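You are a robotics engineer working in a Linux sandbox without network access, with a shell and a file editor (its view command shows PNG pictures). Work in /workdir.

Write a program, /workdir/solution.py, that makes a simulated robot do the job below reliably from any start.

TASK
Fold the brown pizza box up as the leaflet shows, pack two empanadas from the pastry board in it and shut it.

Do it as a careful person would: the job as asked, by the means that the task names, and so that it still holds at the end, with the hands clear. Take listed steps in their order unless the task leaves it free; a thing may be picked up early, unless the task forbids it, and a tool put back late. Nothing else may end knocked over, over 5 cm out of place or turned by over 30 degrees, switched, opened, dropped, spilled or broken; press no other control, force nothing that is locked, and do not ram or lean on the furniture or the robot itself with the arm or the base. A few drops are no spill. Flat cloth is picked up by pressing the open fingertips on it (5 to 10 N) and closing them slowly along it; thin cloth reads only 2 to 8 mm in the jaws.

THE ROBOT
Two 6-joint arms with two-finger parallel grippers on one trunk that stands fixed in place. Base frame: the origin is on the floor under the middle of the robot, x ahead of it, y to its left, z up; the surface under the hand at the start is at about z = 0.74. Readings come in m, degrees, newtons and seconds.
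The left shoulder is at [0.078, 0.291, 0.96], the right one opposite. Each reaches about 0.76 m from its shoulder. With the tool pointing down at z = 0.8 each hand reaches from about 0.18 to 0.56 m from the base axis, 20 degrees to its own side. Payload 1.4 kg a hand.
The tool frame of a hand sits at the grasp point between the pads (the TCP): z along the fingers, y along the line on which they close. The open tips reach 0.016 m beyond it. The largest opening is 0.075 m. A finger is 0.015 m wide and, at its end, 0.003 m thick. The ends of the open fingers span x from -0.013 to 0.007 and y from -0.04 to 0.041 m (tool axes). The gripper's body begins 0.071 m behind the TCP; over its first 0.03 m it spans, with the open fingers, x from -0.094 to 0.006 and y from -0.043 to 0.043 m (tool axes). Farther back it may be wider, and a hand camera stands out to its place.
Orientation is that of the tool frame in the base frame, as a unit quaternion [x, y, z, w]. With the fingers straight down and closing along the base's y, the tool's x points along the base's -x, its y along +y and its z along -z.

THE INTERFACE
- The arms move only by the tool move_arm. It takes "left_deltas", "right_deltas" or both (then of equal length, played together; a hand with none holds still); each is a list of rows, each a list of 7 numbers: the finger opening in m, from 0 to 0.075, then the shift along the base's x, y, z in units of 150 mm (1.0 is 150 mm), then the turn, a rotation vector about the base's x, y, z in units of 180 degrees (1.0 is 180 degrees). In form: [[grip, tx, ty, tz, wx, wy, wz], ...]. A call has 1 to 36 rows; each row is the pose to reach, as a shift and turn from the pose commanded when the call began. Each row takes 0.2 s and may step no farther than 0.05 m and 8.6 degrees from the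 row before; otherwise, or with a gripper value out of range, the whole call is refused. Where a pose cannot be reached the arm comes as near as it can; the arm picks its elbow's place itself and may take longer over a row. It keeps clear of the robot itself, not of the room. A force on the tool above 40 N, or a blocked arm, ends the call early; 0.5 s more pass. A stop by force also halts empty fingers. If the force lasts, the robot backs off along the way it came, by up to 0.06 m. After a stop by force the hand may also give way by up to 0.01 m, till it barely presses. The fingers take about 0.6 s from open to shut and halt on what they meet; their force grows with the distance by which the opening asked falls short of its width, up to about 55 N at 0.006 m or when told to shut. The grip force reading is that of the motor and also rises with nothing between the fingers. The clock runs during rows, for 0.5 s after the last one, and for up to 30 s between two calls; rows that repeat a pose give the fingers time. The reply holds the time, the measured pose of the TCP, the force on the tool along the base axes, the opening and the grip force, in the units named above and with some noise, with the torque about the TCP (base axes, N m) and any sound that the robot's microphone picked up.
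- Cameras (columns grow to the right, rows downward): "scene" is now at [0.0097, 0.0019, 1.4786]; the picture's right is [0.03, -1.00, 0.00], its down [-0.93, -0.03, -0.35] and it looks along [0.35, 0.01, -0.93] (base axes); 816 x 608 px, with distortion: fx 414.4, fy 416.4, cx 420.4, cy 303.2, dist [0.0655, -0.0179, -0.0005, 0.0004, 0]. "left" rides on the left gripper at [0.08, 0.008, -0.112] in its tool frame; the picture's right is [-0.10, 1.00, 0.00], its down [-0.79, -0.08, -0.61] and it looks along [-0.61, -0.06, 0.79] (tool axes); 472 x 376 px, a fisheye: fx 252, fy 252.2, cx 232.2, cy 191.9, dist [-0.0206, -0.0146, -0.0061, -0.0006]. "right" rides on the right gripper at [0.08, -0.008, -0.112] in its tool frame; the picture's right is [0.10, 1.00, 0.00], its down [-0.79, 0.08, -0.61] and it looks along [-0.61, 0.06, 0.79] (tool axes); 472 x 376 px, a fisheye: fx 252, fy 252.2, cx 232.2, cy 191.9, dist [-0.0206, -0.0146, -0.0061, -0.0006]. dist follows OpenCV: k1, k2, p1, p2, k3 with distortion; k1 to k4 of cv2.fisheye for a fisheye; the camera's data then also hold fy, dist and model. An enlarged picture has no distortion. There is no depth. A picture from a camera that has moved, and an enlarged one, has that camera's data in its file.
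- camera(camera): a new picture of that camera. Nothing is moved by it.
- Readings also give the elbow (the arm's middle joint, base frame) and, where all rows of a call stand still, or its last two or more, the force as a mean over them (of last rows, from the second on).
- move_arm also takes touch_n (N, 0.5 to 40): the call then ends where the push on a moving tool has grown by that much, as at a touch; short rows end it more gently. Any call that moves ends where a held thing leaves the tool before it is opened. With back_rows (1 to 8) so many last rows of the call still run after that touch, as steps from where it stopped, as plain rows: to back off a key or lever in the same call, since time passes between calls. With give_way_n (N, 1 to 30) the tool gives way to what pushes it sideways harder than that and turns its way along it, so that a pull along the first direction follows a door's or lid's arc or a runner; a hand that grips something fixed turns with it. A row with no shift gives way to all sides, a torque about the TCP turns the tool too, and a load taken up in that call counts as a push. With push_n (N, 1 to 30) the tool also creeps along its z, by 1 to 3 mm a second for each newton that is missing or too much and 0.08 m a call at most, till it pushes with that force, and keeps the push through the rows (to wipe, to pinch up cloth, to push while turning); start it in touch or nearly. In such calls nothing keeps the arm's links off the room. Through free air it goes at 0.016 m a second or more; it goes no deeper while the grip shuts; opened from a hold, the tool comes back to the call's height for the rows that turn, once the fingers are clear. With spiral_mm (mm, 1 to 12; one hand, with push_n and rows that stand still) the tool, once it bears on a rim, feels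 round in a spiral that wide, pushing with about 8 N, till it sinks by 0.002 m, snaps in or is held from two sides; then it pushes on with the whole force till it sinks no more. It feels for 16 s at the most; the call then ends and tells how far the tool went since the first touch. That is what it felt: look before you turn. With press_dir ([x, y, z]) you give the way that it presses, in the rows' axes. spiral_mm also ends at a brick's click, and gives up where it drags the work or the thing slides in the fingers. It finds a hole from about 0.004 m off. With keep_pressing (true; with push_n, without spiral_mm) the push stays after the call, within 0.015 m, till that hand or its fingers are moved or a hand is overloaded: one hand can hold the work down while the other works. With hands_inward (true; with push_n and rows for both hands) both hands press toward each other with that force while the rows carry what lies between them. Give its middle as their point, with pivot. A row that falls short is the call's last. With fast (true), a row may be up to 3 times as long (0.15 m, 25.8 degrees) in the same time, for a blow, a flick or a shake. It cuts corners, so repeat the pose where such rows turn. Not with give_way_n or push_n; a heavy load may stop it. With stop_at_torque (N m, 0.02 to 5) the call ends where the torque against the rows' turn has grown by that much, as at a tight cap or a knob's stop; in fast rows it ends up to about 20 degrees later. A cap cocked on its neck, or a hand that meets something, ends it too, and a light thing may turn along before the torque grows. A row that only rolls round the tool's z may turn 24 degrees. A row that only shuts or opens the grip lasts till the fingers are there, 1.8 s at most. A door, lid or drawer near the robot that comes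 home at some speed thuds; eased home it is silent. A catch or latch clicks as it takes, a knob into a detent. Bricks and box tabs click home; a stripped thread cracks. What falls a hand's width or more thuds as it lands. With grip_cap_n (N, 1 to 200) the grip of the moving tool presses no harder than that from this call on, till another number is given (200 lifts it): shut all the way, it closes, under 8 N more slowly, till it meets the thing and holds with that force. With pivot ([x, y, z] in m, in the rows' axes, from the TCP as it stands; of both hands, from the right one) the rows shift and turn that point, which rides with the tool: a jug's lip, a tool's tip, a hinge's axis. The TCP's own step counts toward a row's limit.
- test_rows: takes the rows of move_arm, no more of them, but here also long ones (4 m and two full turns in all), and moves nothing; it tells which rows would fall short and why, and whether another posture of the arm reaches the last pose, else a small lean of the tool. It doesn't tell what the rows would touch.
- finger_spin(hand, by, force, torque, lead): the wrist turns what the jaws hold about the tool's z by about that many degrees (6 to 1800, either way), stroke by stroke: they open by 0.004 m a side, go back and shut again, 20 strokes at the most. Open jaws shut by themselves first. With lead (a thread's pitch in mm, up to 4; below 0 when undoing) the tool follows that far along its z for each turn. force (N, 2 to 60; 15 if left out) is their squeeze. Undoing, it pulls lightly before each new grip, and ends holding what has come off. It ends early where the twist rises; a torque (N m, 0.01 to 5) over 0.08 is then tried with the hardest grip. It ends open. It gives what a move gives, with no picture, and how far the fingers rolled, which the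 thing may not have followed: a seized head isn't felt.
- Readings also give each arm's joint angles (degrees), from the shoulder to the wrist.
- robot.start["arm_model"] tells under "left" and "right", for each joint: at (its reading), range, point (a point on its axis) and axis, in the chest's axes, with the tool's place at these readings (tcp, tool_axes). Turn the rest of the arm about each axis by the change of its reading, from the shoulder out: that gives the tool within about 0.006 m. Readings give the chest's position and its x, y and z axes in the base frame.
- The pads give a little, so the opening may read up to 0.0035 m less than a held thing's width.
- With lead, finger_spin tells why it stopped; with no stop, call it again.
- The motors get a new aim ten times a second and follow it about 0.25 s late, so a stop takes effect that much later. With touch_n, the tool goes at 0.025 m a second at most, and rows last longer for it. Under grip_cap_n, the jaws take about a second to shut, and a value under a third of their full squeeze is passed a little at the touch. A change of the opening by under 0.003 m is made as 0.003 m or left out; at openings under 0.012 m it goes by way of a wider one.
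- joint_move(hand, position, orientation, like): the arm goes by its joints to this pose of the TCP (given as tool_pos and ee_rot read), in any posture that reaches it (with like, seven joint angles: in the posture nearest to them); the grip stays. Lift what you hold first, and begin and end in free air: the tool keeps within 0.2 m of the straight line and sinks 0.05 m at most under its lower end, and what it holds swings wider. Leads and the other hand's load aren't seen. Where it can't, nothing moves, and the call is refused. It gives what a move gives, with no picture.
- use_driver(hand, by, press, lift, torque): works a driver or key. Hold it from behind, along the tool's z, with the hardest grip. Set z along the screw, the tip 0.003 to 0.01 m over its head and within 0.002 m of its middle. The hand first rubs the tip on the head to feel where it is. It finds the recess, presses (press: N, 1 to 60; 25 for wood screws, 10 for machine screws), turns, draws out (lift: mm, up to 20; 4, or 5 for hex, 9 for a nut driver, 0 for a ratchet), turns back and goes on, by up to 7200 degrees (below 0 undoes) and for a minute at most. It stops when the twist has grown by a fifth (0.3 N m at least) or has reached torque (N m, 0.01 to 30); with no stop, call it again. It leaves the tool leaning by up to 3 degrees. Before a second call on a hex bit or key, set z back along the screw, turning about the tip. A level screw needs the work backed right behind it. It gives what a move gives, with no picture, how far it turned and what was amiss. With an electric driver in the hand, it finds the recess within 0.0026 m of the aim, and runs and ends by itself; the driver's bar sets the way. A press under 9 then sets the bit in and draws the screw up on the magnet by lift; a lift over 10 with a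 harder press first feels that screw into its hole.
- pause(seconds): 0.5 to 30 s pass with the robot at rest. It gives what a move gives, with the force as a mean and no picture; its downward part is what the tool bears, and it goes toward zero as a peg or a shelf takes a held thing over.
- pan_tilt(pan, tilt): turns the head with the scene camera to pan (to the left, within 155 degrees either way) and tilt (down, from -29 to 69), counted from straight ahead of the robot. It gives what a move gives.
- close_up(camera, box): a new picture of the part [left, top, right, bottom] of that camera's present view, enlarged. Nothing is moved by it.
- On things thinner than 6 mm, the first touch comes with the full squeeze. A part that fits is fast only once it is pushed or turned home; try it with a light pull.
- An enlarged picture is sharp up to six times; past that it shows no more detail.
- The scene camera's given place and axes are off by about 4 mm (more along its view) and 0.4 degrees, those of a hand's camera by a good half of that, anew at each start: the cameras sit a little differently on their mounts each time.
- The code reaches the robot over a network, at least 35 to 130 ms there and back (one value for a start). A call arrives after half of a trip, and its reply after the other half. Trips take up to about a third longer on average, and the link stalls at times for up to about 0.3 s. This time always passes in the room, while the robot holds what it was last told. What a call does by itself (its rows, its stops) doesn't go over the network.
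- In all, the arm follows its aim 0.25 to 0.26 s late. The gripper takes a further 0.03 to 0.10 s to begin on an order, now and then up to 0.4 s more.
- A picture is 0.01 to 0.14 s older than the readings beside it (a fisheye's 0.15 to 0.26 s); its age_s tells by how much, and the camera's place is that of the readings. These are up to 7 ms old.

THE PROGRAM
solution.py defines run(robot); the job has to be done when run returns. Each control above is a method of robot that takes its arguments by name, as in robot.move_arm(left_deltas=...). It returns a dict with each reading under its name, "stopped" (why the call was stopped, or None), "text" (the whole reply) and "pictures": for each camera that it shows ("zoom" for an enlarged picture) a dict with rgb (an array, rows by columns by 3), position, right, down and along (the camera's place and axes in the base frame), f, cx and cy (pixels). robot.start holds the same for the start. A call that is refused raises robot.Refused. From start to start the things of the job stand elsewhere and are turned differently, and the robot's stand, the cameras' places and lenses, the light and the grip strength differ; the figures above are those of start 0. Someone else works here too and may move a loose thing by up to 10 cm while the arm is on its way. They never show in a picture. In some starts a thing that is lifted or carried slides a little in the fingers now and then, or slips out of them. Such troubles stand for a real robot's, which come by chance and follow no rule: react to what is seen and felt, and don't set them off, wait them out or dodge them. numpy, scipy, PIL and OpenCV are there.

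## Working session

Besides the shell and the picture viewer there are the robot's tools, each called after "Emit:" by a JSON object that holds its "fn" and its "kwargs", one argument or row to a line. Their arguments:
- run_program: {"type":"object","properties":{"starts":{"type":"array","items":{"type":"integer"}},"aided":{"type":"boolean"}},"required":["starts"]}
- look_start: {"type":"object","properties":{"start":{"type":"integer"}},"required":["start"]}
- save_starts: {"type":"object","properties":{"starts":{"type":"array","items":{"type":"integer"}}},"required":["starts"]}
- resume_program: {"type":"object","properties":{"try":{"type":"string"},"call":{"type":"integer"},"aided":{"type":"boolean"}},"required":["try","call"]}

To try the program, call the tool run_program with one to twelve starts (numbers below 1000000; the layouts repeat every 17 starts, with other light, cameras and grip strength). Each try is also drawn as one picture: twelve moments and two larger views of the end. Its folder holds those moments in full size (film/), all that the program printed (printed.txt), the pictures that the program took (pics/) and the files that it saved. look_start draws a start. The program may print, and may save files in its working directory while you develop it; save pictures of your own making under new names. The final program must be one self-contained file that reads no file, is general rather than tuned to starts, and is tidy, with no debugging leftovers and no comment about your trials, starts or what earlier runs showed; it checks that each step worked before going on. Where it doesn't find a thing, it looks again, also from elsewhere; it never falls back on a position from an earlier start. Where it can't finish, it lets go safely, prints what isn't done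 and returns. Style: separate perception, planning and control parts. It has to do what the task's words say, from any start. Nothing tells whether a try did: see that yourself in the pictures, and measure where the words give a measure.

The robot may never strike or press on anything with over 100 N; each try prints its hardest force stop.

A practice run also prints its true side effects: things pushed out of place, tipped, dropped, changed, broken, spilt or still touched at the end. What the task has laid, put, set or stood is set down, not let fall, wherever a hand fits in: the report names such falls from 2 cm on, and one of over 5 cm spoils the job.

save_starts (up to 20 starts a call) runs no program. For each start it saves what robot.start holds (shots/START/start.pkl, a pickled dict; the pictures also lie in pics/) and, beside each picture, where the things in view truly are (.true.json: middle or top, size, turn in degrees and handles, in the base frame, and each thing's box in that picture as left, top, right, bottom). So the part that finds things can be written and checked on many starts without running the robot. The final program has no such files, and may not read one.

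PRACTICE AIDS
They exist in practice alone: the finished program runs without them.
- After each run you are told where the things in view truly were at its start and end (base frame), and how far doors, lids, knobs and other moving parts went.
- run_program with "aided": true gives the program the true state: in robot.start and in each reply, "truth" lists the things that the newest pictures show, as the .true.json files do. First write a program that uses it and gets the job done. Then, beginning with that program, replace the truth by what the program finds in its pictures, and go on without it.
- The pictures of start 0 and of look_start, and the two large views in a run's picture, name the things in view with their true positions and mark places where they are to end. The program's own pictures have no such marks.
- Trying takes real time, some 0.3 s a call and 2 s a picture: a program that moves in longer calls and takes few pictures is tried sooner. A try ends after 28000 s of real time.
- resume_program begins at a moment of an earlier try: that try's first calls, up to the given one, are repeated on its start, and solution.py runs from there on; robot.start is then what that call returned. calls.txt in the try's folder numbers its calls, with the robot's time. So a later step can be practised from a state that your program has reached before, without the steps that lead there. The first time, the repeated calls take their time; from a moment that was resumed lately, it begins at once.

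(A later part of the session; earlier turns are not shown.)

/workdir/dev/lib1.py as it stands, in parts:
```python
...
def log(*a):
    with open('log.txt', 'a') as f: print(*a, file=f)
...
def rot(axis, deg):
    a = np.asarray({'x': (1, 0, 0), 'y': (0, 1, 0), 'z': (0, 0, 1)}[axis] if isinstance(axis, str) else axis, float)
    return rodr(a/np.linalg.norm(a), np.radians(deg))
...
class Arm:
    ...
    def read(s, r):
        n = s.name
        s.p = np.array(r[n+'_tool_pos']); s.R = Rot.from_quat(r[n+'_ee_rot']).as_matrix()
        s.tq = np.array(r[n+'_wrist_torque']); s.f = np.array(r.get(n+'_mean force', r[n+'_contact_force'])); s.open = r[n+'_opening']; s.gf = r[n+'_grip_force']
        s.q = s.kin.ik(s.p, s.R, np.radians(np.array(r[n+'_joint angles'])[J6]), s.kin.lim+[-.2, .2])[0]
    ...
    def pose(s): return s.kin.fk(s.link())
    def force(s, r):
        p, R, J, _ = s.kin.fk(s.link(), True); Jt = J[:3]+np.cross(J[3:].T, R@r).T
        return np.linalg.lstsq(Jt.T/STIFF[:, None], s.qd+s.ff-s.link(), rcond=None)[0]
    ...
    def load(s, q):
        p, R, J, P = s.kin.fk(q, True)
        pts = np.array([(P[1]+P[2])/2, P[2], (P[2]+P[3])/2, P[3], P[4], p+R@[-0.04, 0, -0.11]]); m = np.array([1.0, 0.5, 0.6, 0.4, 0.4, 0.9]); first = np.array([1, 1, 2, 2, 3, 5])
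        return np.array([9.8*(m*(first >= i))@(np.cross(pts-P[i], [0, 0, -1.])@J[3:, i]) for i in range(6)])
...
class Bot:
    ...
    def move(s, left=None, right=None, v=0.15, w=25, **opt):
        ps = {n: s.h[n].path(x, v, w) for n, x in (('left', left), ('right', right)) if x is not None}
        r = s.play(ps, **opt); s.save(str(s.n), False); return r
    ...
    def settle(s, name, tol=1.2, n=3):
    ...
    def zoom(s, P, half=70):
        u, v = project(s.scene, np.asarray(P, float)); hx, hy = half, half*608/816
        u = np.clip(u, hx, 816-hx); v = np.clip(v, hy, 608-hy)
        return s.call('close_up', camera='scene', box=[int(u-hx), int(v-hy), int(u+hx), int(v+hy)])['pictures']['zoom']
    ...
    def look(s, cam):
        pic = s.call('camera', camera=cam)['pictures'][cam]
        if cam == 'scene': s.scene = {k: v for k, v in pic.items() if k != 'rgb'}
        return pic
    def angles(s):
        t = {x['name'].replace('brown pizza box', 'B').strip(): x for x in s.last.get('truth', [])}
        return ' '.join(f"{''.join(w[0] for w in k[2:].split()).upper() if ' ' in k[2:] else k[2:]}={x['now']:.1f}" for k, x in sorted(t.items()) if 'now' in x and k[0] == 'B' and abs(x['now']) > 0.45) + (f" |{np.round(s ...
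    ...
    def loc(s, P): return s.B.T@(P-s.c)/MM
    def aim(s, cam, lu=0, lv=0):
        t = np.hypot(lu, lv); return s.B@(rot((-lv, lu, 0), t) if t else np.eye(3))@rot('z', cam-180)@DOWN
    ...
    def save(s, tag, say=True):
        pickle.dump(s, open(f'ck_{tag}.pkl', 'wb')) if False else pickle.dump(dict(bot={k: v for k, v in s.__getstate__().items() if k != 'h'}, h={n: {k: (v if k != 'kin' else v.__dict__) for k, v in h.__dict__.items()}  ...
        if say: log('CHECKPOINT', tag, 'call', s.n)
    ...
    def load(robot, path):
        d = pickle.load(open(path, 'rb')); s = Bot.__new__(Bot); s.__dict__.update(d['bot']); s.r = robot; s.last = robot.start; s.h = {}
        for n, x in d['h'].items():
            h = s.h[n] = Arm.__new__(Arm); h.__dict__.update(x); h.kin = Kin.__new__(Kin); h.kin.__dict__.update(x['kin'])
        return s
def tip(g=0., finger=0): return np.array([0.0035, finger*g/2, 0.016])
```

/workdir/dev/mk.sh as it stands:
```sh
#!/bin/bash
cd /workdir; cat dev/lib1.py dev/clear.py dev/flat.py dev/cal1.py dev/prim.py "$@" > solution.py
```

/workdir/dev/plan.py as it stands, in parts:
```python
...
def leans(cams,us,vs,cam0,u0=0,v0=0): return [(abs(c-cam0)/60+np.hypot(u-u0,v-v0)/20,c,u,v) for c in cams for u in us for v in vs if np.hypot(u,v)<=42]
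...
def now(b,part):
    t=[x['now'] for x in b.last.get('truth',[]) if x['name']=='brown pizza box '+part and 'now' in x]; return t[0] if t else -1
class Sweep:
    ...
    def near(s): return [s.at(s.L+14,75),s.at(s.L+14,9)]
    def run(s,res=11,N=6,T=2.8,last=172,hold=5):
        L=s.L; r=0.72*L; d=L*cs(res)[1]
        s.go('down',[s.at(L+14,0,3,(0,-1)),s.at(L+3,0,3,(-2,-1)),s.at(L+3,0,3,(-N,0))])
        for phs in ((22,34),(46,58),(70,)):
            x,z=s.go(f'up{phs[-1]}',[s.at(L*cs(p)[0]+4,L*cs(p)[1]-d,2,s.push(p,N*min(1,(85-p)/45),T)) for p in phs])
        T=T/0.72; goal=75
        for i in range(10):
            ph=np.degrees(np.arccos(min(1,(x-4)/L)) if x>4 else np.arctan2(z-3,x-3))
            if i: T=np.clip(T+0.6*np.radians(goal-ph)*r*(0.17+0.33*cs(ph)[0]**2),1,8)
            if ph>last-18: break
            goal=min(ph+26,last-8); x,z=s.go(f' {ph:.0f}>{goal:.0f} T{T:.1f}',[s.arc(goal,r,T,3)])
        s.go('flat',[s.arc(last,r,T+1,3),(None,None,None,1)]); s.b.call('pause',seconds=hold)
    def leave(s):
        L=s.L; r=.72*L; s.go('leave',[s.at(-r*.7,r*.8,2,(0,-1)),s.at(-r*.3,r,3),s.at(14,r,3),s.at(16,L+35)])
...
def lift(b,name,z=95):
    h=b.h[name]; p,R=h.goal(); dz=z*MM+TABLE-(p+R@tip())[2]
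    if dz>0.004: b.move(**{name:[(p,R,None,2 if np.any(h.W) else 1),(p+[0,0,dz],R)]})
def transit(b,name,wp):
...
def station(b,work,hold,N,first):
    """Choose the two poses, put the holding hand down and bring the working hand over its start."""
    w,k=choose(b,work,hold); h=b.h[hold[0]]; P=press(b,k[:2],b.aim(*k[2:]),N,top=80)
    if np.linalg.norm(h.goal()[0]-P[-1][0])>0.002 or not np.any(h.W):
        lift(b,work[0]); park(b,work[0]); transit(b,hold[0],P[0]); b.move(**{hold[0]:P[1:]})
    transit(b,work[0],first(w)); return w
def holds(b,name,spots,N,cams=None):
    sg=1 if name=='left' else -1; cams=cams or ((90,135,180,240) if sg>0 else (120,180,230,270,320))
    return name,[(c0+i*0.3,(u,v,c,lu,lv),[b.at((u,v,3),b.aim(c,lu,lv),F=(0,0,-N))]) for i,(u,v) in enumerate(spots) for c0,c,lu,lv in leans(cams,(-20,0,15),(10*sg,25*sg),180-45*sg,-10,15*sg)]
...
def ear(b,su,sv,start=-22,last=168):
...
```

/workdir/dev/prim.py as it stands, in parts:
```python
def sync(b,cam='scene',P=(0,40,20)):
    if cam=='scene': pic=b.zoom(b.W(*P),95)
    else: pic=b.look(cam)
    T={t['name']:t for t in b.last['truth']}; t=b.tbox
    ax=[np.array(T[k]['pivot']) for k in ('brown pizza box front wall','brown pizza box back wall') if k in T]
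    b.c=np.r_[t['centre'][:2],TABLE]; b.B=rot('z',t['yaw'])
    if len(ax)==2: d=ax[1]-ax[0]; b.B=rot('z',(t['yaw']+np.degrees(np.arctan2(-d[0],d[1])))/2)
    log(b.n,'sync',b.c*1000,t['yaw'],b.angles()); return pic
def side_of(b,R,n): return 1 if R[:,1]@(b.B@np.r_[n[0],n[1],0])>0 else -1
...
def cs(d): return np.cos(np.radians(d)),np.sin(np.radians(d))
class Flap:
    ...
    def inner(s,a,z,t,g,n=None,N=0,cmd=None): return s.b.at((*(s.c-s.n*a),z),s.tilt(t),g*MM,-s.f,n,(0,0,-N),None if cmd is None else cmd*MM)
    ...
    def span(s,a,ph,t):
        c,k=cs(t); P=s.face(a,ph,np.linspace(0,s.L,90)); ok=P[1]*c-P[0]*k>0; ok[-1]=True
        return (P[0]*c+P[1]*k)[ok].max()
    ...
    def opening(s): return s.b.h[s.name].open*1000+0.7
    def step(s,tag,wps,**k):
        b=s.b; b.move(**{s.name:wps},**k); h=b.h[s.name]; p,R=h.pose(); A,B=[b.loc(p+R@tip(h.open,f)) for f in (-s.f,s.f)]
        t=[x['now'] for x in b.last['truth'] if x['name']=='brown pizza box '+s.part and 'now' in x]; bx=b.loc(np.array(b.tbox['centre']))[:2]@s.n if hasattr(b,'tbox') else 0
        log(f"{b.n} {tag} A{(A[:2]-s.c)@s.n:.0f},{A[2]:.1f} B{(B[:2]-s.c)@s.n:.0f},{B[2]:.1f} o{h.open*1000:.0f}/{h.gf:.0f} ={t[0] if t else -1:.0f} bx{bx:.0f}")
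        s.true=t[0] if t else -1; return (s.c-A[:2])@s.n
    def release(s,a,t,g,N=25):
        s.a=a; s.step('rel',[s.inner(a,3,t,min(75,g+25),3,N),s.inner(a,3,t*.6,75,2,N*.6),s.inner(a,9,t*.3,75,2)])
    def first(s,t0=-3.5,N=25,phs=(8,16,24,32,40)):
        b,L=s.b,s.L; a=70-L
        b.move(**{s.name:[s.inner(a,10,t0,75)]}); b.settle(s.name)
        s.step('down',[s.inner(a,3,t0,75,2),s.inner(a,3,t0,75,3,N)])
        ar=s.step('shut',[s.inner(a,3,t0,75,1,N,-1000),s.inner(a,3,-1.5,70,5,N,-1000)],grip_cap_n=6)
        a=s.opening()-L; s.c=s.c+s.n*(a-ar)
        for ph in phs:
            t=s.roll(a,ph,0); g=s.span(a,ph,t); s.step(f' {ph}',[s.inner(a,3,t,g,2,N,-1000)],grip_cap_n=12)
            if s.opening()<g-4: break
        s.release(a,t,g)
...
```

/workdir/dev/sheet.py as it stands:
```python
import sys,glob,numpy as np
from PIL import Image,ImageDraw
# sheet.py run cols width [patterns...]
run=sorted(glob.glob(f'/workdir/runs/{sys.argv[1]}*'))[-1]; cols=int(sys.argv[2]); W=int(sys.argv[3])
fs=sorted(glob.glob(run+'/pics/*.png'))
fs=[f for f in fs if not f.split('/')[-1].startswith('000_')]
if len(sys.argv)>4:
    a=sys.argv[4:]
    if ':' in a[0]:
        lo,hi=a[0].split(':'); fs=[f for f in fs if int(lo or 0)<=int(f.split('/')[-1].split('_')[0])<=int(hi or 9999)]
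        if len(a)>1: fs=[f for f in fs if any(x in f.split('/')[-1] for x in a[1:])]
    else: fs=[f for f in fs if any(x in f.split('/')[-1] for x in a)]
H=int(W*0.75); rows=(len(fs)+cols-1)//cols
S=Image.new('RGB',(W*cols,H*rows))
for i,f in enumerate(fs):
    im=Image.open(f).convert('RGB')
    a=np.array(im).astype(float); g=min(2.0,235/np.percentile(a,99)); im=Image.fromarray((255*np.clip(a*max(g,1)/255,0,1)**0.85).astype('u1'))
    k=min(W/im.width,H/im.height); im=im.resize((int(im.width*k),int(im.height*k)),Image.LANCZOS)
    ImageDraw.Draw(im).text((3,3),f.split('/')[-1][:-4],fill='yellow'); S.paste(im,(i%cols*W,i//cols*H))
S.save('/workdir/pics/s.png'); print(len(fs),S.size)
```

```bash
cd /workdir && cat runs/032_start16/log.txt; python3 dev/sheet.py 032 2 600
```

```text
choose 24 ((10, 90, 0, 0), (-20, -15, 270, -20, -25)) 46
85 down 42,2 F-5.6,-0.7 =12 bx1,1,-6
86 up34 39,16 F-6.6,-1.1 =33 bx1,1,-6
87 up58 32,24 F-5.4,0.7 =44 bx1,1,-6
88 up70 24,31 F-4.3,0.3 =60 bx1,1,-6
89  63>89 T3.9 4,37 F-3.7,-0.6 =87 bx1,1,-6
90  90>116 T3.9 -11,35 F-3.2,-2.9 =108 bx1,1,-6
91  113>130 T4.0 -21,30 F-2.7,-3.6 =128 bx1,1,-6
92 flat -24,27 F-3.0,-4.5 =135 bx1,1,-6
94 leave 15,79 F-0.0,-0.1 =80 bx1,1,-6
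choose 22 ((40, 90, 0, 15), (20, -40, 230, 0, -25)) 106
103 down 44,2 F-6.1,-2.3 =11 bx1,1,-6
104 up34 40,12 F-5.5,5.3 =25 bx1,1,-6
105 up58 34,22 F-4.0,5.7 =40 bx2,1,-6
106 up70 30,28 F-3.9,3.2 =50 bx2,1,-7
107  54>80 T3.9 25,31 F-5.5,0.4 =57 bx2,1,-7
108  61>87 T5.4 19,34 F-7.3,-2.8 =66 bx2,1,-7
109  70>96 T6.5 -14,36 F-5.5,-0.6 =112 bx2,1,-7
110  116>130 T5.0 -25,29 F-3.5,-2.8 =135 bx2,1,-7
111 flat -25,27 F-3.8,-4.8 =139 bx2,1,-7
113 leave 16,77 F0.4,1.6 =83 bx2,1,-7
115 sync [388. 153. 740.] -7.0 LBE=-0.7 LFE=-0.7 LLW=11.0 LS=83.1 RBE=-1.3 RFE=-1.3 RS=80.4 |[0 0 1]-7,0
CHECKPOINT sides call 115
choose 31 ((270, 10, 0), (0, -95, 230, -20, -25)) 7
123 right back ear 90.0 92.2 [47.  78.  23.8]
124 right back ear 168.0 168.0 [74.6 37.6 24.1]
choose 26 ((270, 0, 0), (0, -95, 230, 0, -10)) 3
134 left back ear 90.0 93.0 [-51.   78.2  23.6]
135 left back ear 168.0 166.3 [-74.1  37.3  22.4]
choose 37 ((115, 10, -15), (0, 95, 135, -20, 10)) 14
145 right front ear 90.0 96.6 [ 46.  -75.7  27.4]
146 right front ear 168.0 164.4 [ 75.8 -34.6  27.2]
choose 56 ((135, 10, 0), (0, 95, 135, 0, 10)) 14
156 left front ear 90.0 86.2 [-49.7 -84.   21. ]
157 left front ear 168.0 162.5 [-70.1 -36.6  23.2]
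163 sync [388. 153. 740.] -7.0 LBE=85.5 LLW=11.0 LS=77.0 LF=10.7 RBE=86.0 RLW=2.6 |[0 0 2]-7,0
CHECKPOINT ears call 163
3 (1200, 900)
```

View /workdir/pics/s.png

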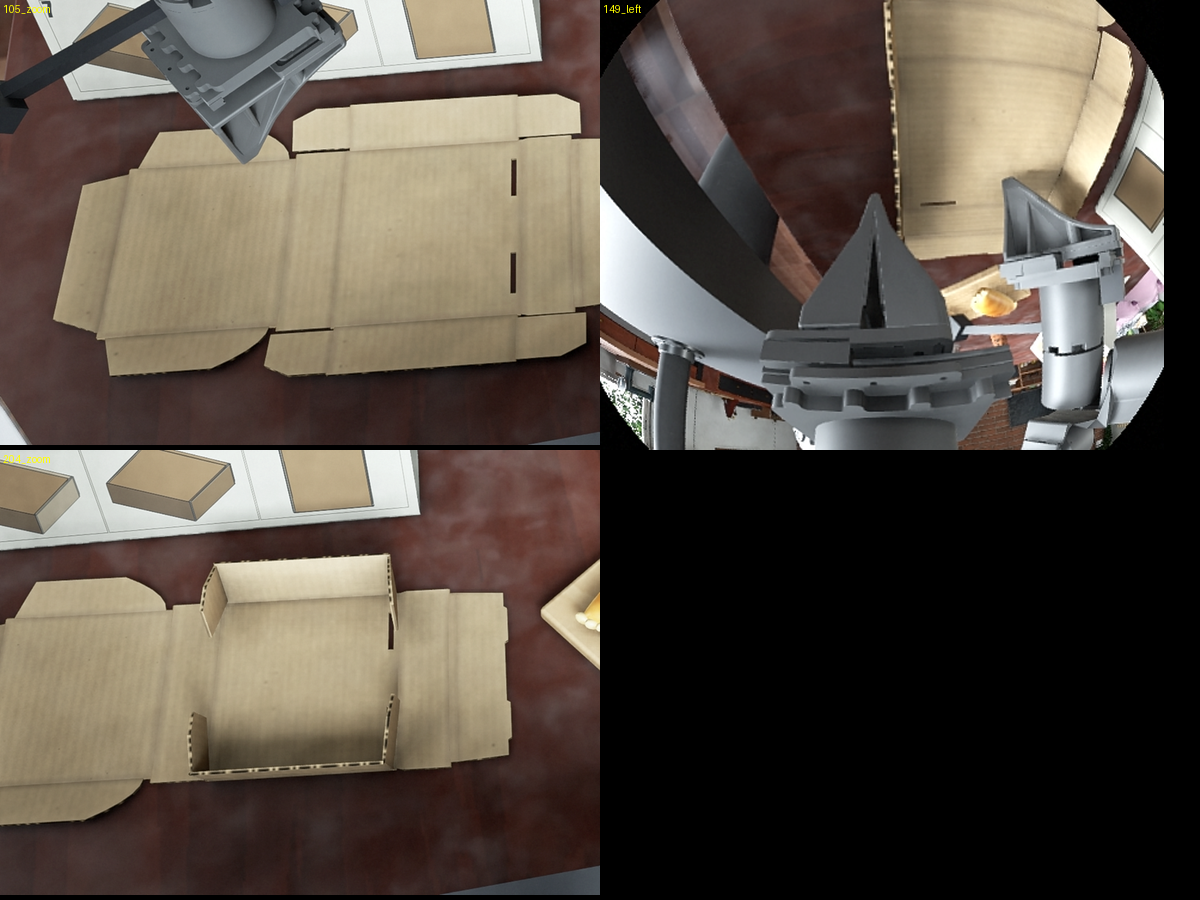

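```bash
cd /workdir
cat >> dev/plan.py <<'E'
class Front:
    def __init__(s,b,R,name='right'): s.b,s.R,s.name=b,R,name; s.f=side_of(b,R,(0,1))
    def at(s,v,z,g,f,n=None,F=(0,0),t=0,cmd=None): return s.b.at((0,v,z),rot(s.b.B[:,0],t)@s.R,g*MM,f*s.f,n,(0,*F),cmd)
    def go(s,tag,wps,f=1,**k):
        b=s.b; b.move(**{s.name:wps},**k); h=b.h[s.name]; p,R=h.pose(); r=tip(h.open,f*s.f); P=b.loc(p+R@r); F=b.B.T@h.force(r)
        log(f"{b.n} {tag} {P[1]:.0f},{P[2]:.0f} F{F[1]:.1f},{F[2]:.1f} o{h.open*1000:.0f}/{h.gf:.0f} ="+' '.join(f'{now(b,k):.0f}' for k in ('front wall','wall top','inner wall','left side','right side','left front ear','right front ear'))+(' '+b.last['text'].split('sound')[1][:40] if 'sound' in b.last['text'] else '')); return P[1:]
    def edge(s,ph,N,T,n=2,g=45,f=-1,t=7,d=0): c,k=cs(ph); return s.at(-76.5-91*c,91*k-d,g,f,n,(N*c+T*k,-N*k+T*c),t)
    def over(s,ps,g,T,n=2,r=31):
        c,k=cs(ps); c2,k2=cs(ps/2); return s.at(-76.5+6.6*k2+r*k-3*c,44.7+6.6*c2+r*c+2*k,g,1,n,(T*c,-T*k))
    def keys(s): return [s.at(-178,0,45,-1,t=7),s.over(0,0,4),s.over(90,50,5),s.over(175,10,0)]
    def catch(s):
        s.b.move(**{s.name:[s.at(-177,9,45,-1,t=7)]}); s.b.settle(s.name,n=1)
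        s.go('down',[s.at(-177,0,45,-1,3,(0,-2),7),s.at(-167,0,45,-1,4,(6,-2),7),s.edge(0,5,0)],-1)
        for A in ((5,11),(18,26),(36,46)): s.go(f'lift{A[-1]}',[s.edge(p,5 if p<20 else 3.5,min(1,p/10)) for p in A],-1)
        s.go('back',[s.at(-160,55,45,-1,3,t=7),s.at(-182,40,45,-1,3,t=7),s.at(-182,40,0,0,3),s.at(-180,4,0,0)],-1)
    def roll(s):
        s.go('in',[s.at(-166,4,0,0,3,(2,0))]+[s.edge(p,2.5,1.5,2,0,0,0,14) for p in (26,38,50)])
        s.go('up',[s.edge(p,1,2,2,0,0,0,12) for p in (62,74,86)])
        for ps,g,T in ((20,0,3.5),(45,25,4),(70,50,4.5),(95,50,5),(120,46,5),(140,36,4),(160,24,2),(175,13,0)): s.go(f'ps{ps}',[s.over(ps,g,T,3)])
E
cat > dev/e27.py <<'E'
def run(robot):
    b=Bot.load(robot,'/workdir/runs/032_start16/ck_ears.pkl')
    W=[(c0,(c,lu,lv),Front(b,b.aim(c,lu,lv)).keys()) for c0,c,lu,lv in leans((180,),(-25,-12,0),(0,),180)]
    f=Front(b,b.aim(*station(b,('right',W),holds(b,'left',[(0,35),(0,50)],24),24,lambda w:Front(b,b.aim(*w)).at(-177,85,45,-1,t=7))))
    sync(b,'right'); f.catch(); f.roll(); b.zoom(b.W(0,-60,20),50)
    f.go('shut',[f.over(180,9,0,4)[:2]+(-1,4)],grip_cap_n=20); b.zoom(b.W(0,-60,20),50)
    f.go('open',[f.at(-73,20,40,0,3),f.at(-73,90,40,0)],grip_cap_n=200); b.look('right'); log(b.angles()); b.save('front')
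E
bash dev/mk.sh dev/plan.py dev/e27.py; python3 dev/dry.py 16 2>&1 | tail -12;  grep choose /tmp/dry/log.txt
```

```text
dry ok 26 calls 38 s
choose 19 ((180, -12, 0), (0, 50, 135, -20, 25)) 9
```

Emit:
{"fn": "resume_program", "kwargs": {
  "try": "runs/032_start16",
  "call": 163,
  "aided": true
}}

```text
start 16: the program ran to its end; ended at 441 s after 27 calls; force stops 0; side effects: empanada box is still touched; picture: runs/033_start16/film.png
truly, at the start (base frame, m): brown pizza box middle [0.387, 0.152, 0.741], turned -6.0 degrees; empanada middle [0.333, -0.188, 0.769], turned 117.0 degrees; brown pizza box inside top [0.387, 0.153, 0.743], turned -6.0 degrees; empanada middle [0.41, -0.136, 0.769], turned 129.0 degrees; pastry board middle [0.372, -0.162, 0.747], turned 124.0 degrees; brown pizza box left side middle [0.285, 0.163, 0.741], turned to 0.0 degrees (shut 90.0, open 0.0); brown pizza box left front ear middle [0.274, 0.063, 0.741], turned to -0.0 degrees (shut 90.0, open 0.0); brown pizza box front wall middle [0.377, 0.054, 0.741], turned to -0.0 degrees (shut 90.0, open 0.0); brown pizza box wall top middle [0.374, 0.029, 0.741], turned to -0.0 degrees (shut 90.0, open 0.0); brown pizza box inner wall middle [0.372, 0.005, 0.741], turned to 0.0 degrees (shut 90.0, open 0.0); brown pizza box left back ear middle [0.295, 0.26, 0.741], turned to 0.0 degrees (shut 90.0, open 0.0); brown pizza box back wall middle [0.398, 0.249, 0.741], turned to -0.0 degrees (shut 90.0, open 0.0); brown pizza box right side middle [0.49, 0.141, 0.741], turned to 0.0 degrees (shut 90.0, open 0.0); brown pizza box right front ear middle [0.479, 0.041, 0.741], turned to -0.0 degrees (shut 90.0, open 0.0); brown pizza box right back ear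 middle [0.5, 0.238, 0.741], turned to 0.0 degrees (shut 90.0, open 0.0); brown pizza box left lid wing middle [0.315, 0.354, 0.741], turned to 0.0 degrees (shut 90.0, open 0.0)
truly, at the end (base frame, m): brown pizza box middle [0.389, 0.153, 0.741], turned -7.0 degrees; empanada middle [0.333, -0.188, 0.769], turned 117.0 degrees; brown pizza box inside top [0.39, 0.154, 0.743], turned -7.0 degrees; empanada middle [0.41, -0.136, 0.769], turned 129.0 degrees; brown pizza box back wall middle [0.401, 0.25, 0.742], turned to 0.0 degrees (shut 90.0, open 0.0); brown pizza box left back ear middle [0.336, 0.235, 0.768], turned to 85.5 degrees (shut 90.0, open 0.0); brown pizza box right back ear middle [0.465, 0.219, 0.771], turned to 86.0 degrees (shut 90.0, open 0.0); brown pizza box left side middle [0.304, 0.163, 0.763], turned to 77.0 degrees (shut 90.0, open 0.0); brown pizza box right front ear middle [0.445, 0.07, 0.772], turned to 84.2 degrees (shut 90.0, open 0.0); brown pizza box left front ear middle [0.321, 0.084, 0.769], turned to 83.4 degrees (shut 90.0, open 0.0); brown pizza box front wall middle [0.378, 0.055, 0.742], turned to 0.0 degrees (shut 90.0, open 0.0); brown pizza box right side middle [0.479, 0.142, 0.761], turned to 67.2 degrees (shut 90.0, open 0.0); brown pizza box wall top middle [0.375, 0.03, 0.742], turned to -0.1 degrees (shut 90.0, open 0.0); brown pizza box inner wall middle [0.372, 0.006, 0.742], turned to 0.2 degrees (shut 90.0, open 0.0); brown pizza box lid middle [0.412, 0.343, 0.742], turned to -0.0 degrees (shut 90.0, open 0.0); brown pizza box left lid wing middle [0.32, 0.357, 0.745], turned to 11.0 degrees (shut 90.0, open 0.0)
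truly, parts that move: brown pizza box left side turns from 90 (shut) to 0 (open) degrees: 0 at the start, 0 to 139.6 on the way, 77 at the end; brown pizza box left front ear turns from 90 (shut) to 0 (open) degrees: -0 at the start, -11.1 to 162.5 on the way, 83.4 at the end; brown pizza box front wall turns from 90 (shut) to 0 (open) degrees: -0 at the start, -0 to 5.1 on the way, 0 at the end; brown pizza box wall top turns from 90 (shut) to 0 (open) degrees: -0 at the start, -0.1 to 2.7 on the way, -0.1 at the end; brown pizza box inner wall turns from 90 (shut) to 0 (open) degrees: 0 at the start, 0 to 2.1 on the way, 0.2 at the end; brown pizza box left back ear turns from 90 (shut) to 0 (open) degrees: 0 at the start, -11.1 to 166.3 on the way, 85.5 at the end; brown pizza box back wall turns from 90 (shut) to 0 (open) degrees: -0 at the start, -0.1 to 0.1 on the way, 0 at the end; brown pizza box right side turns from 90 (shut) to 0 (open) degrees: 0 at the start, 0 to 135.4 on the way, 67.2 at the end
```

```bash
cd /workdir && cat runs/033_start16/log.txt; python3 dev/sheet.py 033 2 500 -3:99
```

```text
choose 19 ((180, -12, 0), (0, 50, 135, -20, 25)) 9
168 sync [389. 153. 740.] -7.0 LBE=85.5 LFE=83.4 LLW=11.0 LS=77.0 RBE=86.0 RFE=84.2 RS=67.2 |[0 0 1]-7,0
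171 down -165,1 F4.6,-0.3 o45/2 =-0 0 -0 77 67 83 84
172 lift11 -165,14 F4.5,1.7 o45/2 =5 3 2 77 67 83 84
173 lift26 -153,37 F2.5,1.4 o45/0 =0 -0 0 77 67 83 84
174 lift46 -121,63 F-0.2,1.6 o45/0 =0 -0 0 77 67 83 84
175 back -180,3 F-0.0,0.5 o0/42 =0 -0 0 77 67 83 84
176 in -116,54 F-0.0,1.7 o0/43 =0 -0 0 77 67 83 84
177 up -67,75 F-0.8,1.7 o0/42 =0 -0 0 77 67 83 84
178 ps20 -46,78 F-0.1,1.3 o0/42 =0 -0 0 77 67 83 84
179 ps45 -38,65 F-0.3,1.1 o25/0 =0 -0 0 77 67 83 84
180 ps70 -42,50 F-0.3,-0.1 o50/0 =0 -0 0 77 67 83 84
181 ps95 -52,23 F-1.1,1.8 o50/0 =0 -0 0 77 67 83 84
182 ps120 -67,6 F-1.0,2.3 o47/0 =0 -0 0 77 67 83 84
183 ps140 -76,4 F-0.3,1.5 o36/0 =0 -0 0 77 67 83 84
184 ps160 -76,11 F0.5,-0.2 o24/0 =0 -0 0 77 67 83 84
185 ps175 -68,12 F0.4,0.4 o13/0 =0 -0 0 77 67 83 84
187 shut -73,13 F0.4,0.0 o0/30 =0 -0 0 77 67 83 84
189 open -54,92 F0.4,-0.5 o40/0 =0 -0 0 77 67 83 84
LBE=85.5 LFE=83.4 LLW=11.0 LS=77.0 RBE=86.0 RFE=84.2 RS=67.2 |[0 0 1]-7,0
CHECKPOINT front call 190Traceback (most recent call last):
    fh = fp.fileno()
         ^^^^^^^^^
AttributeError: '_idat' object has no attribute 'fileno'

During handling of the above exception, another exception occurred:

Traceback (most recent call last):
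  File "/workdir/dev/sheet.py", line 20, in <module>
    S.save('/workdir/pics/s.png'); print(len(fs),S.size)
    ~~~~~~^^^^^^^^^^^^^^^^^^^^^^^
ValueError: cannot write empty image
```

View /workdir/pics/s.png

```bash
cd /workdir && python3 - <<'E'
s=open('dev/plan.py').read()
s=s.replace("""for A in ((5,11),(18,26),(36,46)): s.go(f'lift{A[-1]}',[s.edge(p,5 if p<20 else 3.5,min(1,p/10)) for p in A],-1)""",
"""for A in ((5,11),(18,26),(34,42)):
            P=s.go(f'lift{A[-1]}',[s.edge(p,7,min(1,p/10)) for p in A],-1)
            if P[0]>-76.5-91*cs(A[-1])[0]+22: raise RuntimeError('slip')""").replace("s.edge(0,5,0)]","s.edge(0,7,0)]")
s=s.replace("[s.at(-160,55,45,-1,3,t=7),","[s.at(-160,45,45,-1,4,t=7),").replace("s.at(-182,40,45,-1,3,t=7),s.at(-182,40,0,0,3)","s.at(-182,30,45,-1,3,t=7),s.at(-186,55,45,-1,3,t=7),s.at(-182,55,0,0,4)")
open('dev/plan.py','w').write(s)
s=open('dev/e27.py').read()
s=s.replace("runs/032_start16/ck_ears.pkl')","runs/032_start16/ck_ears.pkl')")
open('dev/e27.py','w').write(s)
E
bash dev/mk.sh dev/plan.py dev/e27.py; python3 dev/dry.py 16 2>&1 | tail -3
```

```text
dry ok 26 calls 39 s
```

Emit:
{"fn": "resume_program", "kwargs": {
  "try": "runs/032_start16",
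  "call": 163,
  "aided": true
}}

```text
start 16: the program crashed; ended at 419 s after 11 calls; force stops 0; side effects: empanada box is still touched; picture: runs/034_start16/film.png
truly, at the start (base frame, m): brown pizza box middle [0.387, 0.152, 0.741], turned -6.0 degrees; empanada middle [0.333, -0.188, 0.769], turned 117.0 degrees; brown pizza box inside top [0.387, 0.153, 0.743], turned -6.0 degrees; empanada middle [0.41, -0.136, 0.769], turned 129.0 degrees; pastry board middle [0.372, -0.162, 0.747], turned 124.0 degrees; brown pizza box left side middle [0.285, 0.163, 0.741], turned to 0.0 degrees (shut 90.0, open 0.0); brown pizza box left front ear middle [0.274, 0.063, 0.741], turned to -0.0 degrees (shut 90.0, open 0.0); brown pizza box front wall middle [0.377, 0.054, 0.741], turned to -0.0 degrees (shut 90.0, open 0.0); brown pizza box wall top middle [0.374, 0.029, 0.741], turned to -0.0 degrees (shut 90.0, open 0.0); brown pizza box inner wall middle [0.372, 0.005, 0.741], turned to 0.0 degrees (shut 90.0, open 0.0); brown pizza box left back ear middle [0.295, 0.26, 0.741], turned to 0.0 degrees (shut 90.0, open 0.0); brown pizza box back wall middle [0.398, 0.249, 0.741], turned to -0.0 degrees (shut 90.0, open 0.0); brown pizza box right side middle [0.49, 0.141, 0.741], turned to 0.0 degrees (shut 90.0, open 0.0); brown pizza box right front ear middle [0.479, 0.041, 0.741], turned to -0.0 degrees (shut 90.0, open 0.0); brown pizza box right back ear middle [0.5, 0.238, 0.741], turned to 0.0 degrees (shut 90.0, open 0.0); brown pizza box left lid wing middle [0.315, 0.354, 0.741], turned to 0.0 degrees (shut 90.0, open 0.0)
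truly, at the end (base frame, m): brown pizza box middle [0.389, 0.153, 0.741], turned -7.0 degrees; empanada middle [0.333, -0.188, 0.769], turned 117.0 degrees; brown pizza box inside top [0.389, 0.155, 0.743], turned -7.0 degrees; empanada middle [0.41, -0.136, 0.769], turned 129.0 degrees; brown pizza box back wall middle [0.401, 0.251, 0.742], turned to 0.0 degrees (shut 90.0, open 0.0); brown pizza box left back ear middle [0.336, 0.235, 0.768], turned to 85.5 degrees (shut 90.0, open 0.0); brown pizza box right back ear middle [0.465, 0.22, 0.771], turned to 86.0 degrees (shut 90.0, open 0.0); brown pizza box front wall middle [0.378, 0.056, 0.742], turned to 0.9 degrees (shut 90.0, open 0.0); brown pizza box left front ear middle [0.32, 0.084, 0.769], turned to 83.4 degrees (shut 90.0, open 0.0); brown pizza box right front ear middle [0.445, 0.07, 0.772], turned to 84.2 degrees (shut 90.0, open 0.0); brown pizza box wall top middle [0.375, 0.031, 0.742], turned to -0.5 degrees (shut 90.0, open 0.0); brown pizza box inner wall middle [0.372, 0.006, 0.742], turned to -0.4 degrees (shut 90.0, open 0.0); brown pizza box left side middle [0.303, 0.163, 0.763], turned to 77.0 degrees (shut 90.0, open 0.0); brown pizza box right side middle [0.478, 0.143, 0.761], turned to 67.2 degrees (shut 90.0, open 0.0); brown pizza box lid middle [0.412, 0.343, 0.742], turned to -0.0 degrees (shut 90.0, open 0.0); brown pizza box left lid wing middle [0.32, 0.357, 0.745], turned to 11.0 degrees (shut 90.0, open 0.0)
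truly, parts that move: brown pizza box left side turns from 90 (shut) to 0 (open) degrees: 0 at the start, 0 to 77 on the way, 77 at the end; brown pizza box left front ear turns from 90 (shut) to 0 (open) degrees: -0 at the start, -0 to 83.4 on the way, 83.4 at the end; brown pizza box front wall turns from 90 (shut) to 0 (open) degrees: -0 at the start, -0 to 11.3 on the way, 0.9 at the end; brown pizza box wall top turns from 90 (shut) to 0 (open) degrees: -0 at the start, -0.5 to 9.5 on the way, -0.5 at the end; brown pizza box inner wall turns from 90 (shut) to 0 (open) degrees: 0 at the start, -0.4 to 8.4 on the way, -0.4 at the end; brown pizza box left back ear turns from 90 (shut) to 0 (open) degrees: 0 at the start, 0 to 85.5 on the way, 85.5 at the end; brown pizza box back wall turns from 90 (shut) to 0 (open) degrees: -0 at the start, -0 to -0 on the way, 0 at the end; brown pizza box right side turns from 90 (shut) to 0 (open) degrees: 0 at the start, 0 to 67.2 on the way, 67.2 at the end
Traceback (most recent call last):
  File "solution.py", line 489, in run
    sync(b,'right'); f.catch(); f.roll(); b.zoom(b.W(0,-60,20),50)
                     ~~~~~~~^^
  File "solution.py", line 479, in catch
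    if P[0]>-76.5-91*cs(A[-1])[0]+22: raise RuntimeError('slip')
                                      ^^^^^^^^^^^^^^^^^^^^^^^^^^
RuntimeError: slip
```

```bash
cd /workdir && cat runs/034_start16/log.txt; ls runs/034_start16/pics/*.png
```

```text
choose 19 ((180, -12, 0), (0, 50, 135, -20, 25)) 9
168 sync [389. 153. 740.] -7.0 LBE=85.5 LFE=83.4 LLW=11.0 LS=77.0 RBE=86.0 RFE=84.2 RS=67.2 |[0 0 1]-7,0
171 down -164,2 F6.6,-0.3 o45/3 =-0 0 -0 77 67 83 84
172 lift11 -164,13 F6.0,2.2 o45/3 =4 3 2 77 67 83 84
173 lift26 -159,33 F5.7,0.8 o45/3 =11 10 8 77 67 83 84
174 lift42 -111,60 F0.6,0.6 o45/0 =1 -0 -0 77 67 83 84
runs/034_start16/pics/206_zoom.png
runs/034_start16/pics/211_right.png
```

```bash
cd /workdir
python3 - <<'E'
s=open('dev/prim.py').read()
s=s[:s.index("    def first(s")]+'''    def first(s,N=27,tmax=30,top=50):
        b,L=s.b,s.L; a=68-L; t0=-3
        transit(b,s.name,s.inner(a,70,0,75)); sync(b,s.name); b.move(**{s.name:[s.inner(a,10,t0,75)]}); b.settle(s.name)
        s.step('down',[s.inner(a,3,t0,75,2),s.inner(a,3,t0,75,3,N)])
        ar=s.step('shut',[s.inner(a,3,t0,75,1,N,-1000),s.inner(a,3,-1.8,68,7,N,-1000)],grip_cap_n=7)
        a=s.opening()-L; s.c=s.c+s.n*(a-ar)
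        while s.roll(a,top,0)>tmax: top-=1
        for phs in ((3,8,16),np.linspace(16,top,4)[1:]):
            w=[]
            for ph in phs: t=s.roll(a,ph,0); g=s.span(a,ph,t); w.append(s.inner(a,3,t,g,3 if ph<17 else 8,N if ph<30 else 23,-1000))
            s.step(f' {ph:.0f} t{t:.0f} g{g:.0f}',w,grip_cap_n=18)
            if s.opening()<g-5: break
        s.release(a,t,g,16); b.move(**{s.name:[s.inner(a,80,0,75)]},grip_cap_n=200)
'''
open('dev/prim.py','w').write(s)
s=open('dev/plan.py').read()
a=s.index("    def catch(s):"); c=s.index("        for ps,g,T in")
s=s[:a]+'''    def roll(s):
        s.b.move(**{s.name:[s.at(-182,9,0,0)]}); s.b.settle(s.name,n=1)
        s.go('down',[s.at(-182,0,0,0,3,(0,-1)),s.at(-171,0,0,0,3,(2,-1)),s.at(-171,0,0,0,3,(5,0))],0)
        s.go('in',[s.edge(p,N,1.2,2,0,0,0,6) for p,N in ((10,5),(18,5),(27,4))],0)
        s.go('up',[s.edge(p,N,1.6,2,0,0,0,d) for p,N,d in ((38,3,7),(50,2,9))],0)
        s.go('up',[s.edge(p,1,2,2,0,0,0,12) for p in (62,74,86)],0)
'''+s[c:]
s=s.replace("def keys(s): return [s.at(-178,0,45,-1,t=7),","def keys(s): return [s.at(-182,0,0,0),")
s=s.replace("""x,z=s.go(f'up{phs[-1]}',""","""x,z=s.go(f'up{phs[-1]}',""")
open('dev/plan.py','w').write(s)
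E
cat > dev/e28.py <<'E'
def front(b):
    W=[(c0,(c,lu,lv),Front(b,b.aim(c,lu,lv)).keys()) for c0,c,lu,lv in leans((180,),(-25,-12,0),(0,),180)]
    f=Front(b,b.aim(*station(b,('right',W),holds(b,'left',[(0,35),(0,50)],24),24,lambda w:Front(b,b.aim(*w)).at(-182,85,0,0))))
    sync(b,'right'); f.roll(); b.zoom(b.W(0,-60,20),50)
    f.go('shut',[f.over(180,9,0,4)[:2]+(-1,4)],grip_cap_n=20); b.zoom(b.W(0,-60,20),50)
    f.go('open',[f.at(-73,20,40,0,3),f.at(-73,90,40,0)],grip_cap_n=200); b.look('right'); log(b.angles()); b.save('front')
def run(robot):
    b=Bot.load(robot,'/workdir/runs/009_start16/ck_cal.pkl')
    for c,n,L,cam,nm in (((0,-123),(0,-1),44.6,180,'inner wall'),((81.5,0),(1,0),43.2,90,'right side'),((77.3,200),(1,0),34.7,90,'right lid wing'),((0,262.5),(0,1),33.8,180,'lid flap'),((-77.3,200),(-1,0),34.7,90,'left lid wing'),((-81.5,20),(-1,0),43.2,90,'left side')):
        f=Flap(b,'left',c,n,L,b.aim(cam,0,0)); f.part=nm; f.first(tmax=33 if nm=='inner wall' else 29)
    sync(b,'left'); b.save('six')
    for sg,part in ((1,'right side'),(-1,'left side')):
        mk=lambda v,c,lu,lv: Sweep(b,'left',(81.5*sg,v),(sg,0),43.2,b.aim(c,lu,lv),part)
        W=[(c0+abs(v-10)/50,(v,c,lu,lv),mk(v,c,lu,lv).keys()) for v in (10,40) for c0,c,lu,lv in leans((90,135,180,225,270) if sg>0 else (70,90,270),(0,12*sg),(0,15,30),90,8*sg)]
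        f=mk(*station(b,('left',W),holds(b,'right',[(0,-15),(-20*sg,-15),(0,-40),(-20*sg,-40)],24),24,lambda w:mk(*w).near()[0]))
        b.move(left=f.near()[1:]); b.settle('left',n=1); f.run(res=15,last=142,hold=15); f.leave()
    lift(b,'left'); sync(b,'left'); b.save('sides')
    for sv in (1,-1):
        for su in (1,-1): ear(b,su,sv,last=162)
    b.save('ears'); front(b)
E
bash dev/mk.sh dev/plan.py dev/e28.py; python3 dev/dry.py 16 2>&1 | tail -5
```

```text
call 30 clear 4 row 23/24
call 173 clear 20 row 1/3
dry ok 159 calls 340 s
```

Emit:
{"fn": "resume_program", "kwargs": {
  "try": "runs/009_start16",
  "call": 23,
  "aided": true
}}

```text
start 16: the program ran to its end; ended at 486 s after 176 calls; force stops 0; side effects: empanada box is still touched; picture: runs/035_start16/film.png
truly, at the start (base frame, m): brown pizza box middle [0.387, 0.152, 0.741], turned -6.0 degrees; empanada middle [0.333, -0.188, 0.769], turned 117.0 degrees; brown pizza box inside top [0.387, 0.153, 0.743], turned -6.0 degrees; empanada middle [0.41, -0.136, 0.769], turned 129.0 degrees; pastry board middle [0.372, -0.162, 0.747], turned 124.0 degrees; brown pizza box left side middle [0.285, 0.163, 0.741], turned to 0.0 degrees (shut 90.0, open 0.0); brown pizza box left front ear middle [0.274, 0.063, 0.741], turned to -0.0 degrees (shut 90.0, open 0.0); brown pizza box front wall middle [0.377, 0.054, 0.741], turned to -0.0 degrees (shut 90.0, open 0.0); brown pizza box wall top middle [0.374, 0.029, 0.741], turned to -0.0 degrees (shut 90.0, open 0.0); brown pizza box inner wall middle [0.372, 0.005, 0.741], turned to 0.0 degrees (shut 90.0, open 0.0); brown pizza box left back ear middle [0.295, 0.26, 0.741], turned to 0.0 degrees (shut 90.0,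 open 0.0); brown pizza box back wall middle [0.398, 0.249, 0.741], turned to -0.0 degrees (shut 90.0, open 0.0); brown pizza box right side middle [0.49, 0.141, 0.741], turned to 0.0 degrees (shut 90.0, open 0.0); brown pizza box right front ear middle [0.479, 0.041, 0.741], turned to -0.0 degrees (shut 90.0, open 0.0); brown pizza box right back ear middle [0.5, 0.238, 0.741], turned to 0.0 degrees (shut 90.0, open 0.0); brown pizza box left lid wing middle [0.315, 0.354, 0.741], turned to 0.0 degrees (shut 90.0, open 0.0)
truly, at the end (base frame, m): brown pizza box middle [0.391, 0.151, 0.741], turned -7.0 degrees; empanada middle [0.333, -0.188, 0.769], turned 117.0 degrees; brown pizza box inside top [0.391, 0.153, 0.743], turned -7.0 degrees; empanada middle [0.41, -0.136, 0.769], turned 129.0 degrees; brown pizza box inner wall middle [0.378, 0.054, 0.806], turned to 4.1 degrees (shut 90.0, open 0.0); brown pizza box back wall middle [0.403, 0.249, 0.741], turned to 0.0 degrees (shut 90.0, open 0.0); brown pizza box wall top middle [0.378, 0.052, 0.781], turned to 31.5 degrees (shut 90.0, open 0.0); brown pizza box right back ear middle [0.464, 0.219, 0.769], turned to 83.4 degrees (shut 90.0, open 0.0); brown pizza box front wall middle [0.38, 0.064, 0.76], turned to 57.8 degrees (shut 90.0, open 0.0); brown pizza box left back ear middle [0.32, 0.258, 0.763], turned to 9.7 degrees (shut 90.0, open 0.0); brown pizza box right front ear middle [0.442, 0.067, 0.769], turned to 82.5 degrees (shut 90.0, open 0.0); brown pizza box left side middle [0.304, 0.162, 0.762], turned to 74.0 degrees (shut 90.0, open 0.0); brown pizza box left front ear middle [0.32, 0.083, 0.77], turned to 81.6 degrees (shut 90.0, open 0.0); brown pizza box right side middle [0.478, 0.14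, 0.762], turned to 74.3 degrees (shut 90.0, open 0.0); brown pizza box lid middle [0.415, 0.341, 0.741], turned to -0.0 degrees (shut 90.0, open 0.0); brown pizza box left lid wing middle [0.323, 0.356, 0.742], turned to 0.1 degrees (shut 90.0, open 0.0)
truly, parts that move: brown pizza box left side turns from 90 (shut) to 0 (open) degrees: 0 at the start, 0 to 141 on the way, 74 at the end; brown pizza box left front ear turns from 90 (shut) to 0 (open) degrees: -0 at the start, -13.9 to 156.4 on the way, 81.6 at the end; brown pizza box front wall turns from 90 (shut) to 0 (open) degrees: -0 at the start, -1.7 to 102.7 on the way, 57.8 at the end; brown pizza box wall top turns from 90 (shut) to 0 (open) degrees: -0 at the start, -0 to 58.6 on the way, 31.5 at the end; brown pizza box inner wall turns from 90 (shut) to 0 (open) degrees: 0 at the start, -0.5 to 15.6 on the way, 4.1 at the end; brown pizza box left back ear turns from 90 (shut) to 0 (open) degrees: 0 at the start, -13.8 to 25.2 on the way, 9.7 at the end; brown pizza box back wall turns from 90 (shut) to 0 (open) degrees: -0 at the start, -5.6 to 0.3 on the way, 0 at the end; brown pizza box right side turns from 90 (shut) to 0 (open) degrees: 0 at the start, 0 to 136 on the way, 74.3 at the end
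```

```bash
cd /workdir && grep -v -e choose -e ' up[35]' -e ' rel ' -e 'sync' runs/035_start16/log.txt; grep sync runs/035_start16/log.txt | sed -n '7,9p'; ls runs/035_start16/pics/*.png | tail -4
```

```text
30 down A-23,0.9 B52,-1.4 o74/0 =0 bx0
31 shut A-21,1.1 B48,-0.0 o69/7 =0 bx2
32  16 t8 g69 A-26,1.7 B41,10.3 o68/15 =8 bx2
33  50 t30 g63 A-14,2.7 B6,13.3 o22/0 =-0 bx1
40 down A-26,0.9 B48,-3.4 o74/0 =0 bx0
41 shut A-16,0.5 B43,-0.2 o59/10 =3 bx3
42  16 t9 g59 A-20,-0.4 B38,7.6 o58/15 =16 bx3
43  43 t29 g56 A-10,0.0 B-10,0.0 o0/19 =8 bx4
53 down A-34,0.4 B40,-3.4 o74/0 =0 bx0
54 shut A-30,0.8 B33,-0.4 o63/10 =2 bx1
55  16 t6 g63 A-29,0.8 B14,4.3 o43/0 =0 bx2
64 down A-31,1.0 B43,-0.8 o74/0 =0 bx0
65 shut A-30,1.2 B39,-0.0 o70/6 =2 bx2
66  16 t5 g70 A-37,1.5 B32,7.2 o69/15 =14 bx2
67  50 t22 g64 A-25,2.2 B2,12.3 o29/0 =12 bx2
75 down A-23,-2.2 B51,-3.5 o74/0 =0 bx0
76 shut A-19,-3.1 B45,-1.6 o64/7 =3 bx1
77  16 t6 g65 A-32,-1.1 B30,5.4 o62/15 =13 bx1
78  50 t24 g59 A-34,1.6 B-34,1.6 o0/24 =0 bx3
86 down A-18,-0.6 B56,-2.8 o74/0 =0 bx0
87 shut A-11,-0.8 B50,-0.1 o62/6 =4 bx2
88  16 t8 g62 A-22,1.6 B38,10.0 o61/14 =15 bx2
89  45 t29 g58 A-16,2.3 B1,10.5 o19/0 =10 bx4
CHECKPOINT six call 92
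100 down 41,2 F-5.2,-0.9 =8 bx0,0,-6
103 up70 32,25 F-4.9,1.5 =42 bx0,0,-6
104  50>76 T3.9 21,34 F-4.7,1.3 =61 bx0,0,-6
105  67>93 T4.6 4,40 F-4.6,-1.7 =84 bx0,0,-6
106  90>116 T4.7 -20,32 F-3.3,-2.8 =122 bx0,0,-6
107 flat -26,28 F-2.3,-5.6 =135 bx0,0,-6
109 leave 18,80 F0.1,-0.5 =81 bx0,0,-6
118 down 45,2 F-6.4,-2.9 =10 bx0,0,-6
121 up70 32,25 F-4.3,2.6 =44 bx1,1,-6
122  49>75 T3.9 26,30 F-5.5,0.1 =55 bx1,1,-6
123  59>85 T5.2 14,36 F-7.0,-4.7 =73 bx1,1,-7
124  77>103 T5.7 -14,36 F-5.2,-2.6 =112 bx1,1,-7
125  116>134 T4.7 -24,28 F-3.5,-3.9 =136 bx2,1,-7
126 flat -25,26 F-3.9,-6.2 =140 bx2,1,-7
128 leave 14,78 F0.3,0.4 =84 bx2,1,-7
CHECKPOINT sides call 130
138 right back ear 90.0 91.1 [45.7 78.2 24.8]
139 right back ear 162.0 162.5 [71.2 40.6 24.3]
149 left back ear 90.0 25.2 [-67.5  95.9  22.1]
150 left back ear 162.0 10.1 [-80.8  42.9  20.3]
160 right front ear 90.0 94.7 [ 44.  -77.4  25.2]
161 right front ear 162.0 162.4 [ 71.8 -36.8  24.5]
171 left front ear 90.0 17.8 [ -75.9 -109.3   27.1]
172 left front ear 162.0 156.4 [-66.1 -36.9  26.3]
CHECKPOINT ears call 173
183 down -169,0 F4.7,0.3 o0/43 =-0 3 0 76 68 80 82
184 in -162,30 F4.2,1.2 o0/43 =11 10 8 76 68 80 82
185 up -147,58 F3.5,-0.0 o0/42 =29 14 11 76 68 80 82
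186 up -80,77 F1.7,0.1 o0/43 =85 10 7 76 68 88 87
187 ps20 -67,75 F2.6,0.9 o0/42 =95 11 7 76 68 110 102
188 ps45 -51,69 F2.0,-0.8 o25/0 =99 29 14 73 67 131 118
189 ps70 -42,66 F1.5,-4.7 o50/0 =102 35 13 71 67 140 132
190 ps95 -39,53 F-0.2,-6.0 o50/0 =103 51 14 70 70 140 140
191 ps120 -40,51 F-1.0,-9.1 o47/0 =103 52 15 71 71 142 142
192 ps140 -40,49 F-1.3,-9.5 o36/1 =102 54 16 72 73 144 144
193 ps160 -39,50 F-1.0,-9.2 o24/1 =101 56 16 73 73 145 145
194 ps175 -40,50 F0.2,-9.0 o12/1 =101 57 15 73 73 145 145
196 shut -43,50 F-0.6,-8.9 o0/42 =100 59 14 74 74 143 143
198 open -55,90 F-0.2,0.1 o40/0 =58 32 4 74 74 82 83
FW=57.8 IW=4.1 LBE=9.7 LFE=81.7 LS=74.0 RBE=83.4 RFE=82.5 RS=74.3 WT=31.5 |[0 0 1]-7,0
CHECKPOINT front call 199
92 sync [387. 150. 740.] -6.0 LS=10.2 RS=7.9 WT=1.4 |[0 0 2]-6,0
130 sync [389. 151. 740.] -7.0 LBE=-0.7 LFE=-0.7 LS=84.1 RBE=-1.1 RFE=-1.1 RS=80.9 WT=1.4 |[0 0 1]-7,0
180 sync [391. 151. 740.] -7.0 LBE=9.7 LFE=80.3 LS=76.4 RBE=83.4 RFE=82.3 RS=67.8 WT=2.7 |[0 0 1]-7,0
runs/035_start16/pics/221_right.png
runs/035_start16/pics/237_zoom.png
runs/035_start16/pics/239_zoom.png
runs/035_start16/pics/241_right.png
```

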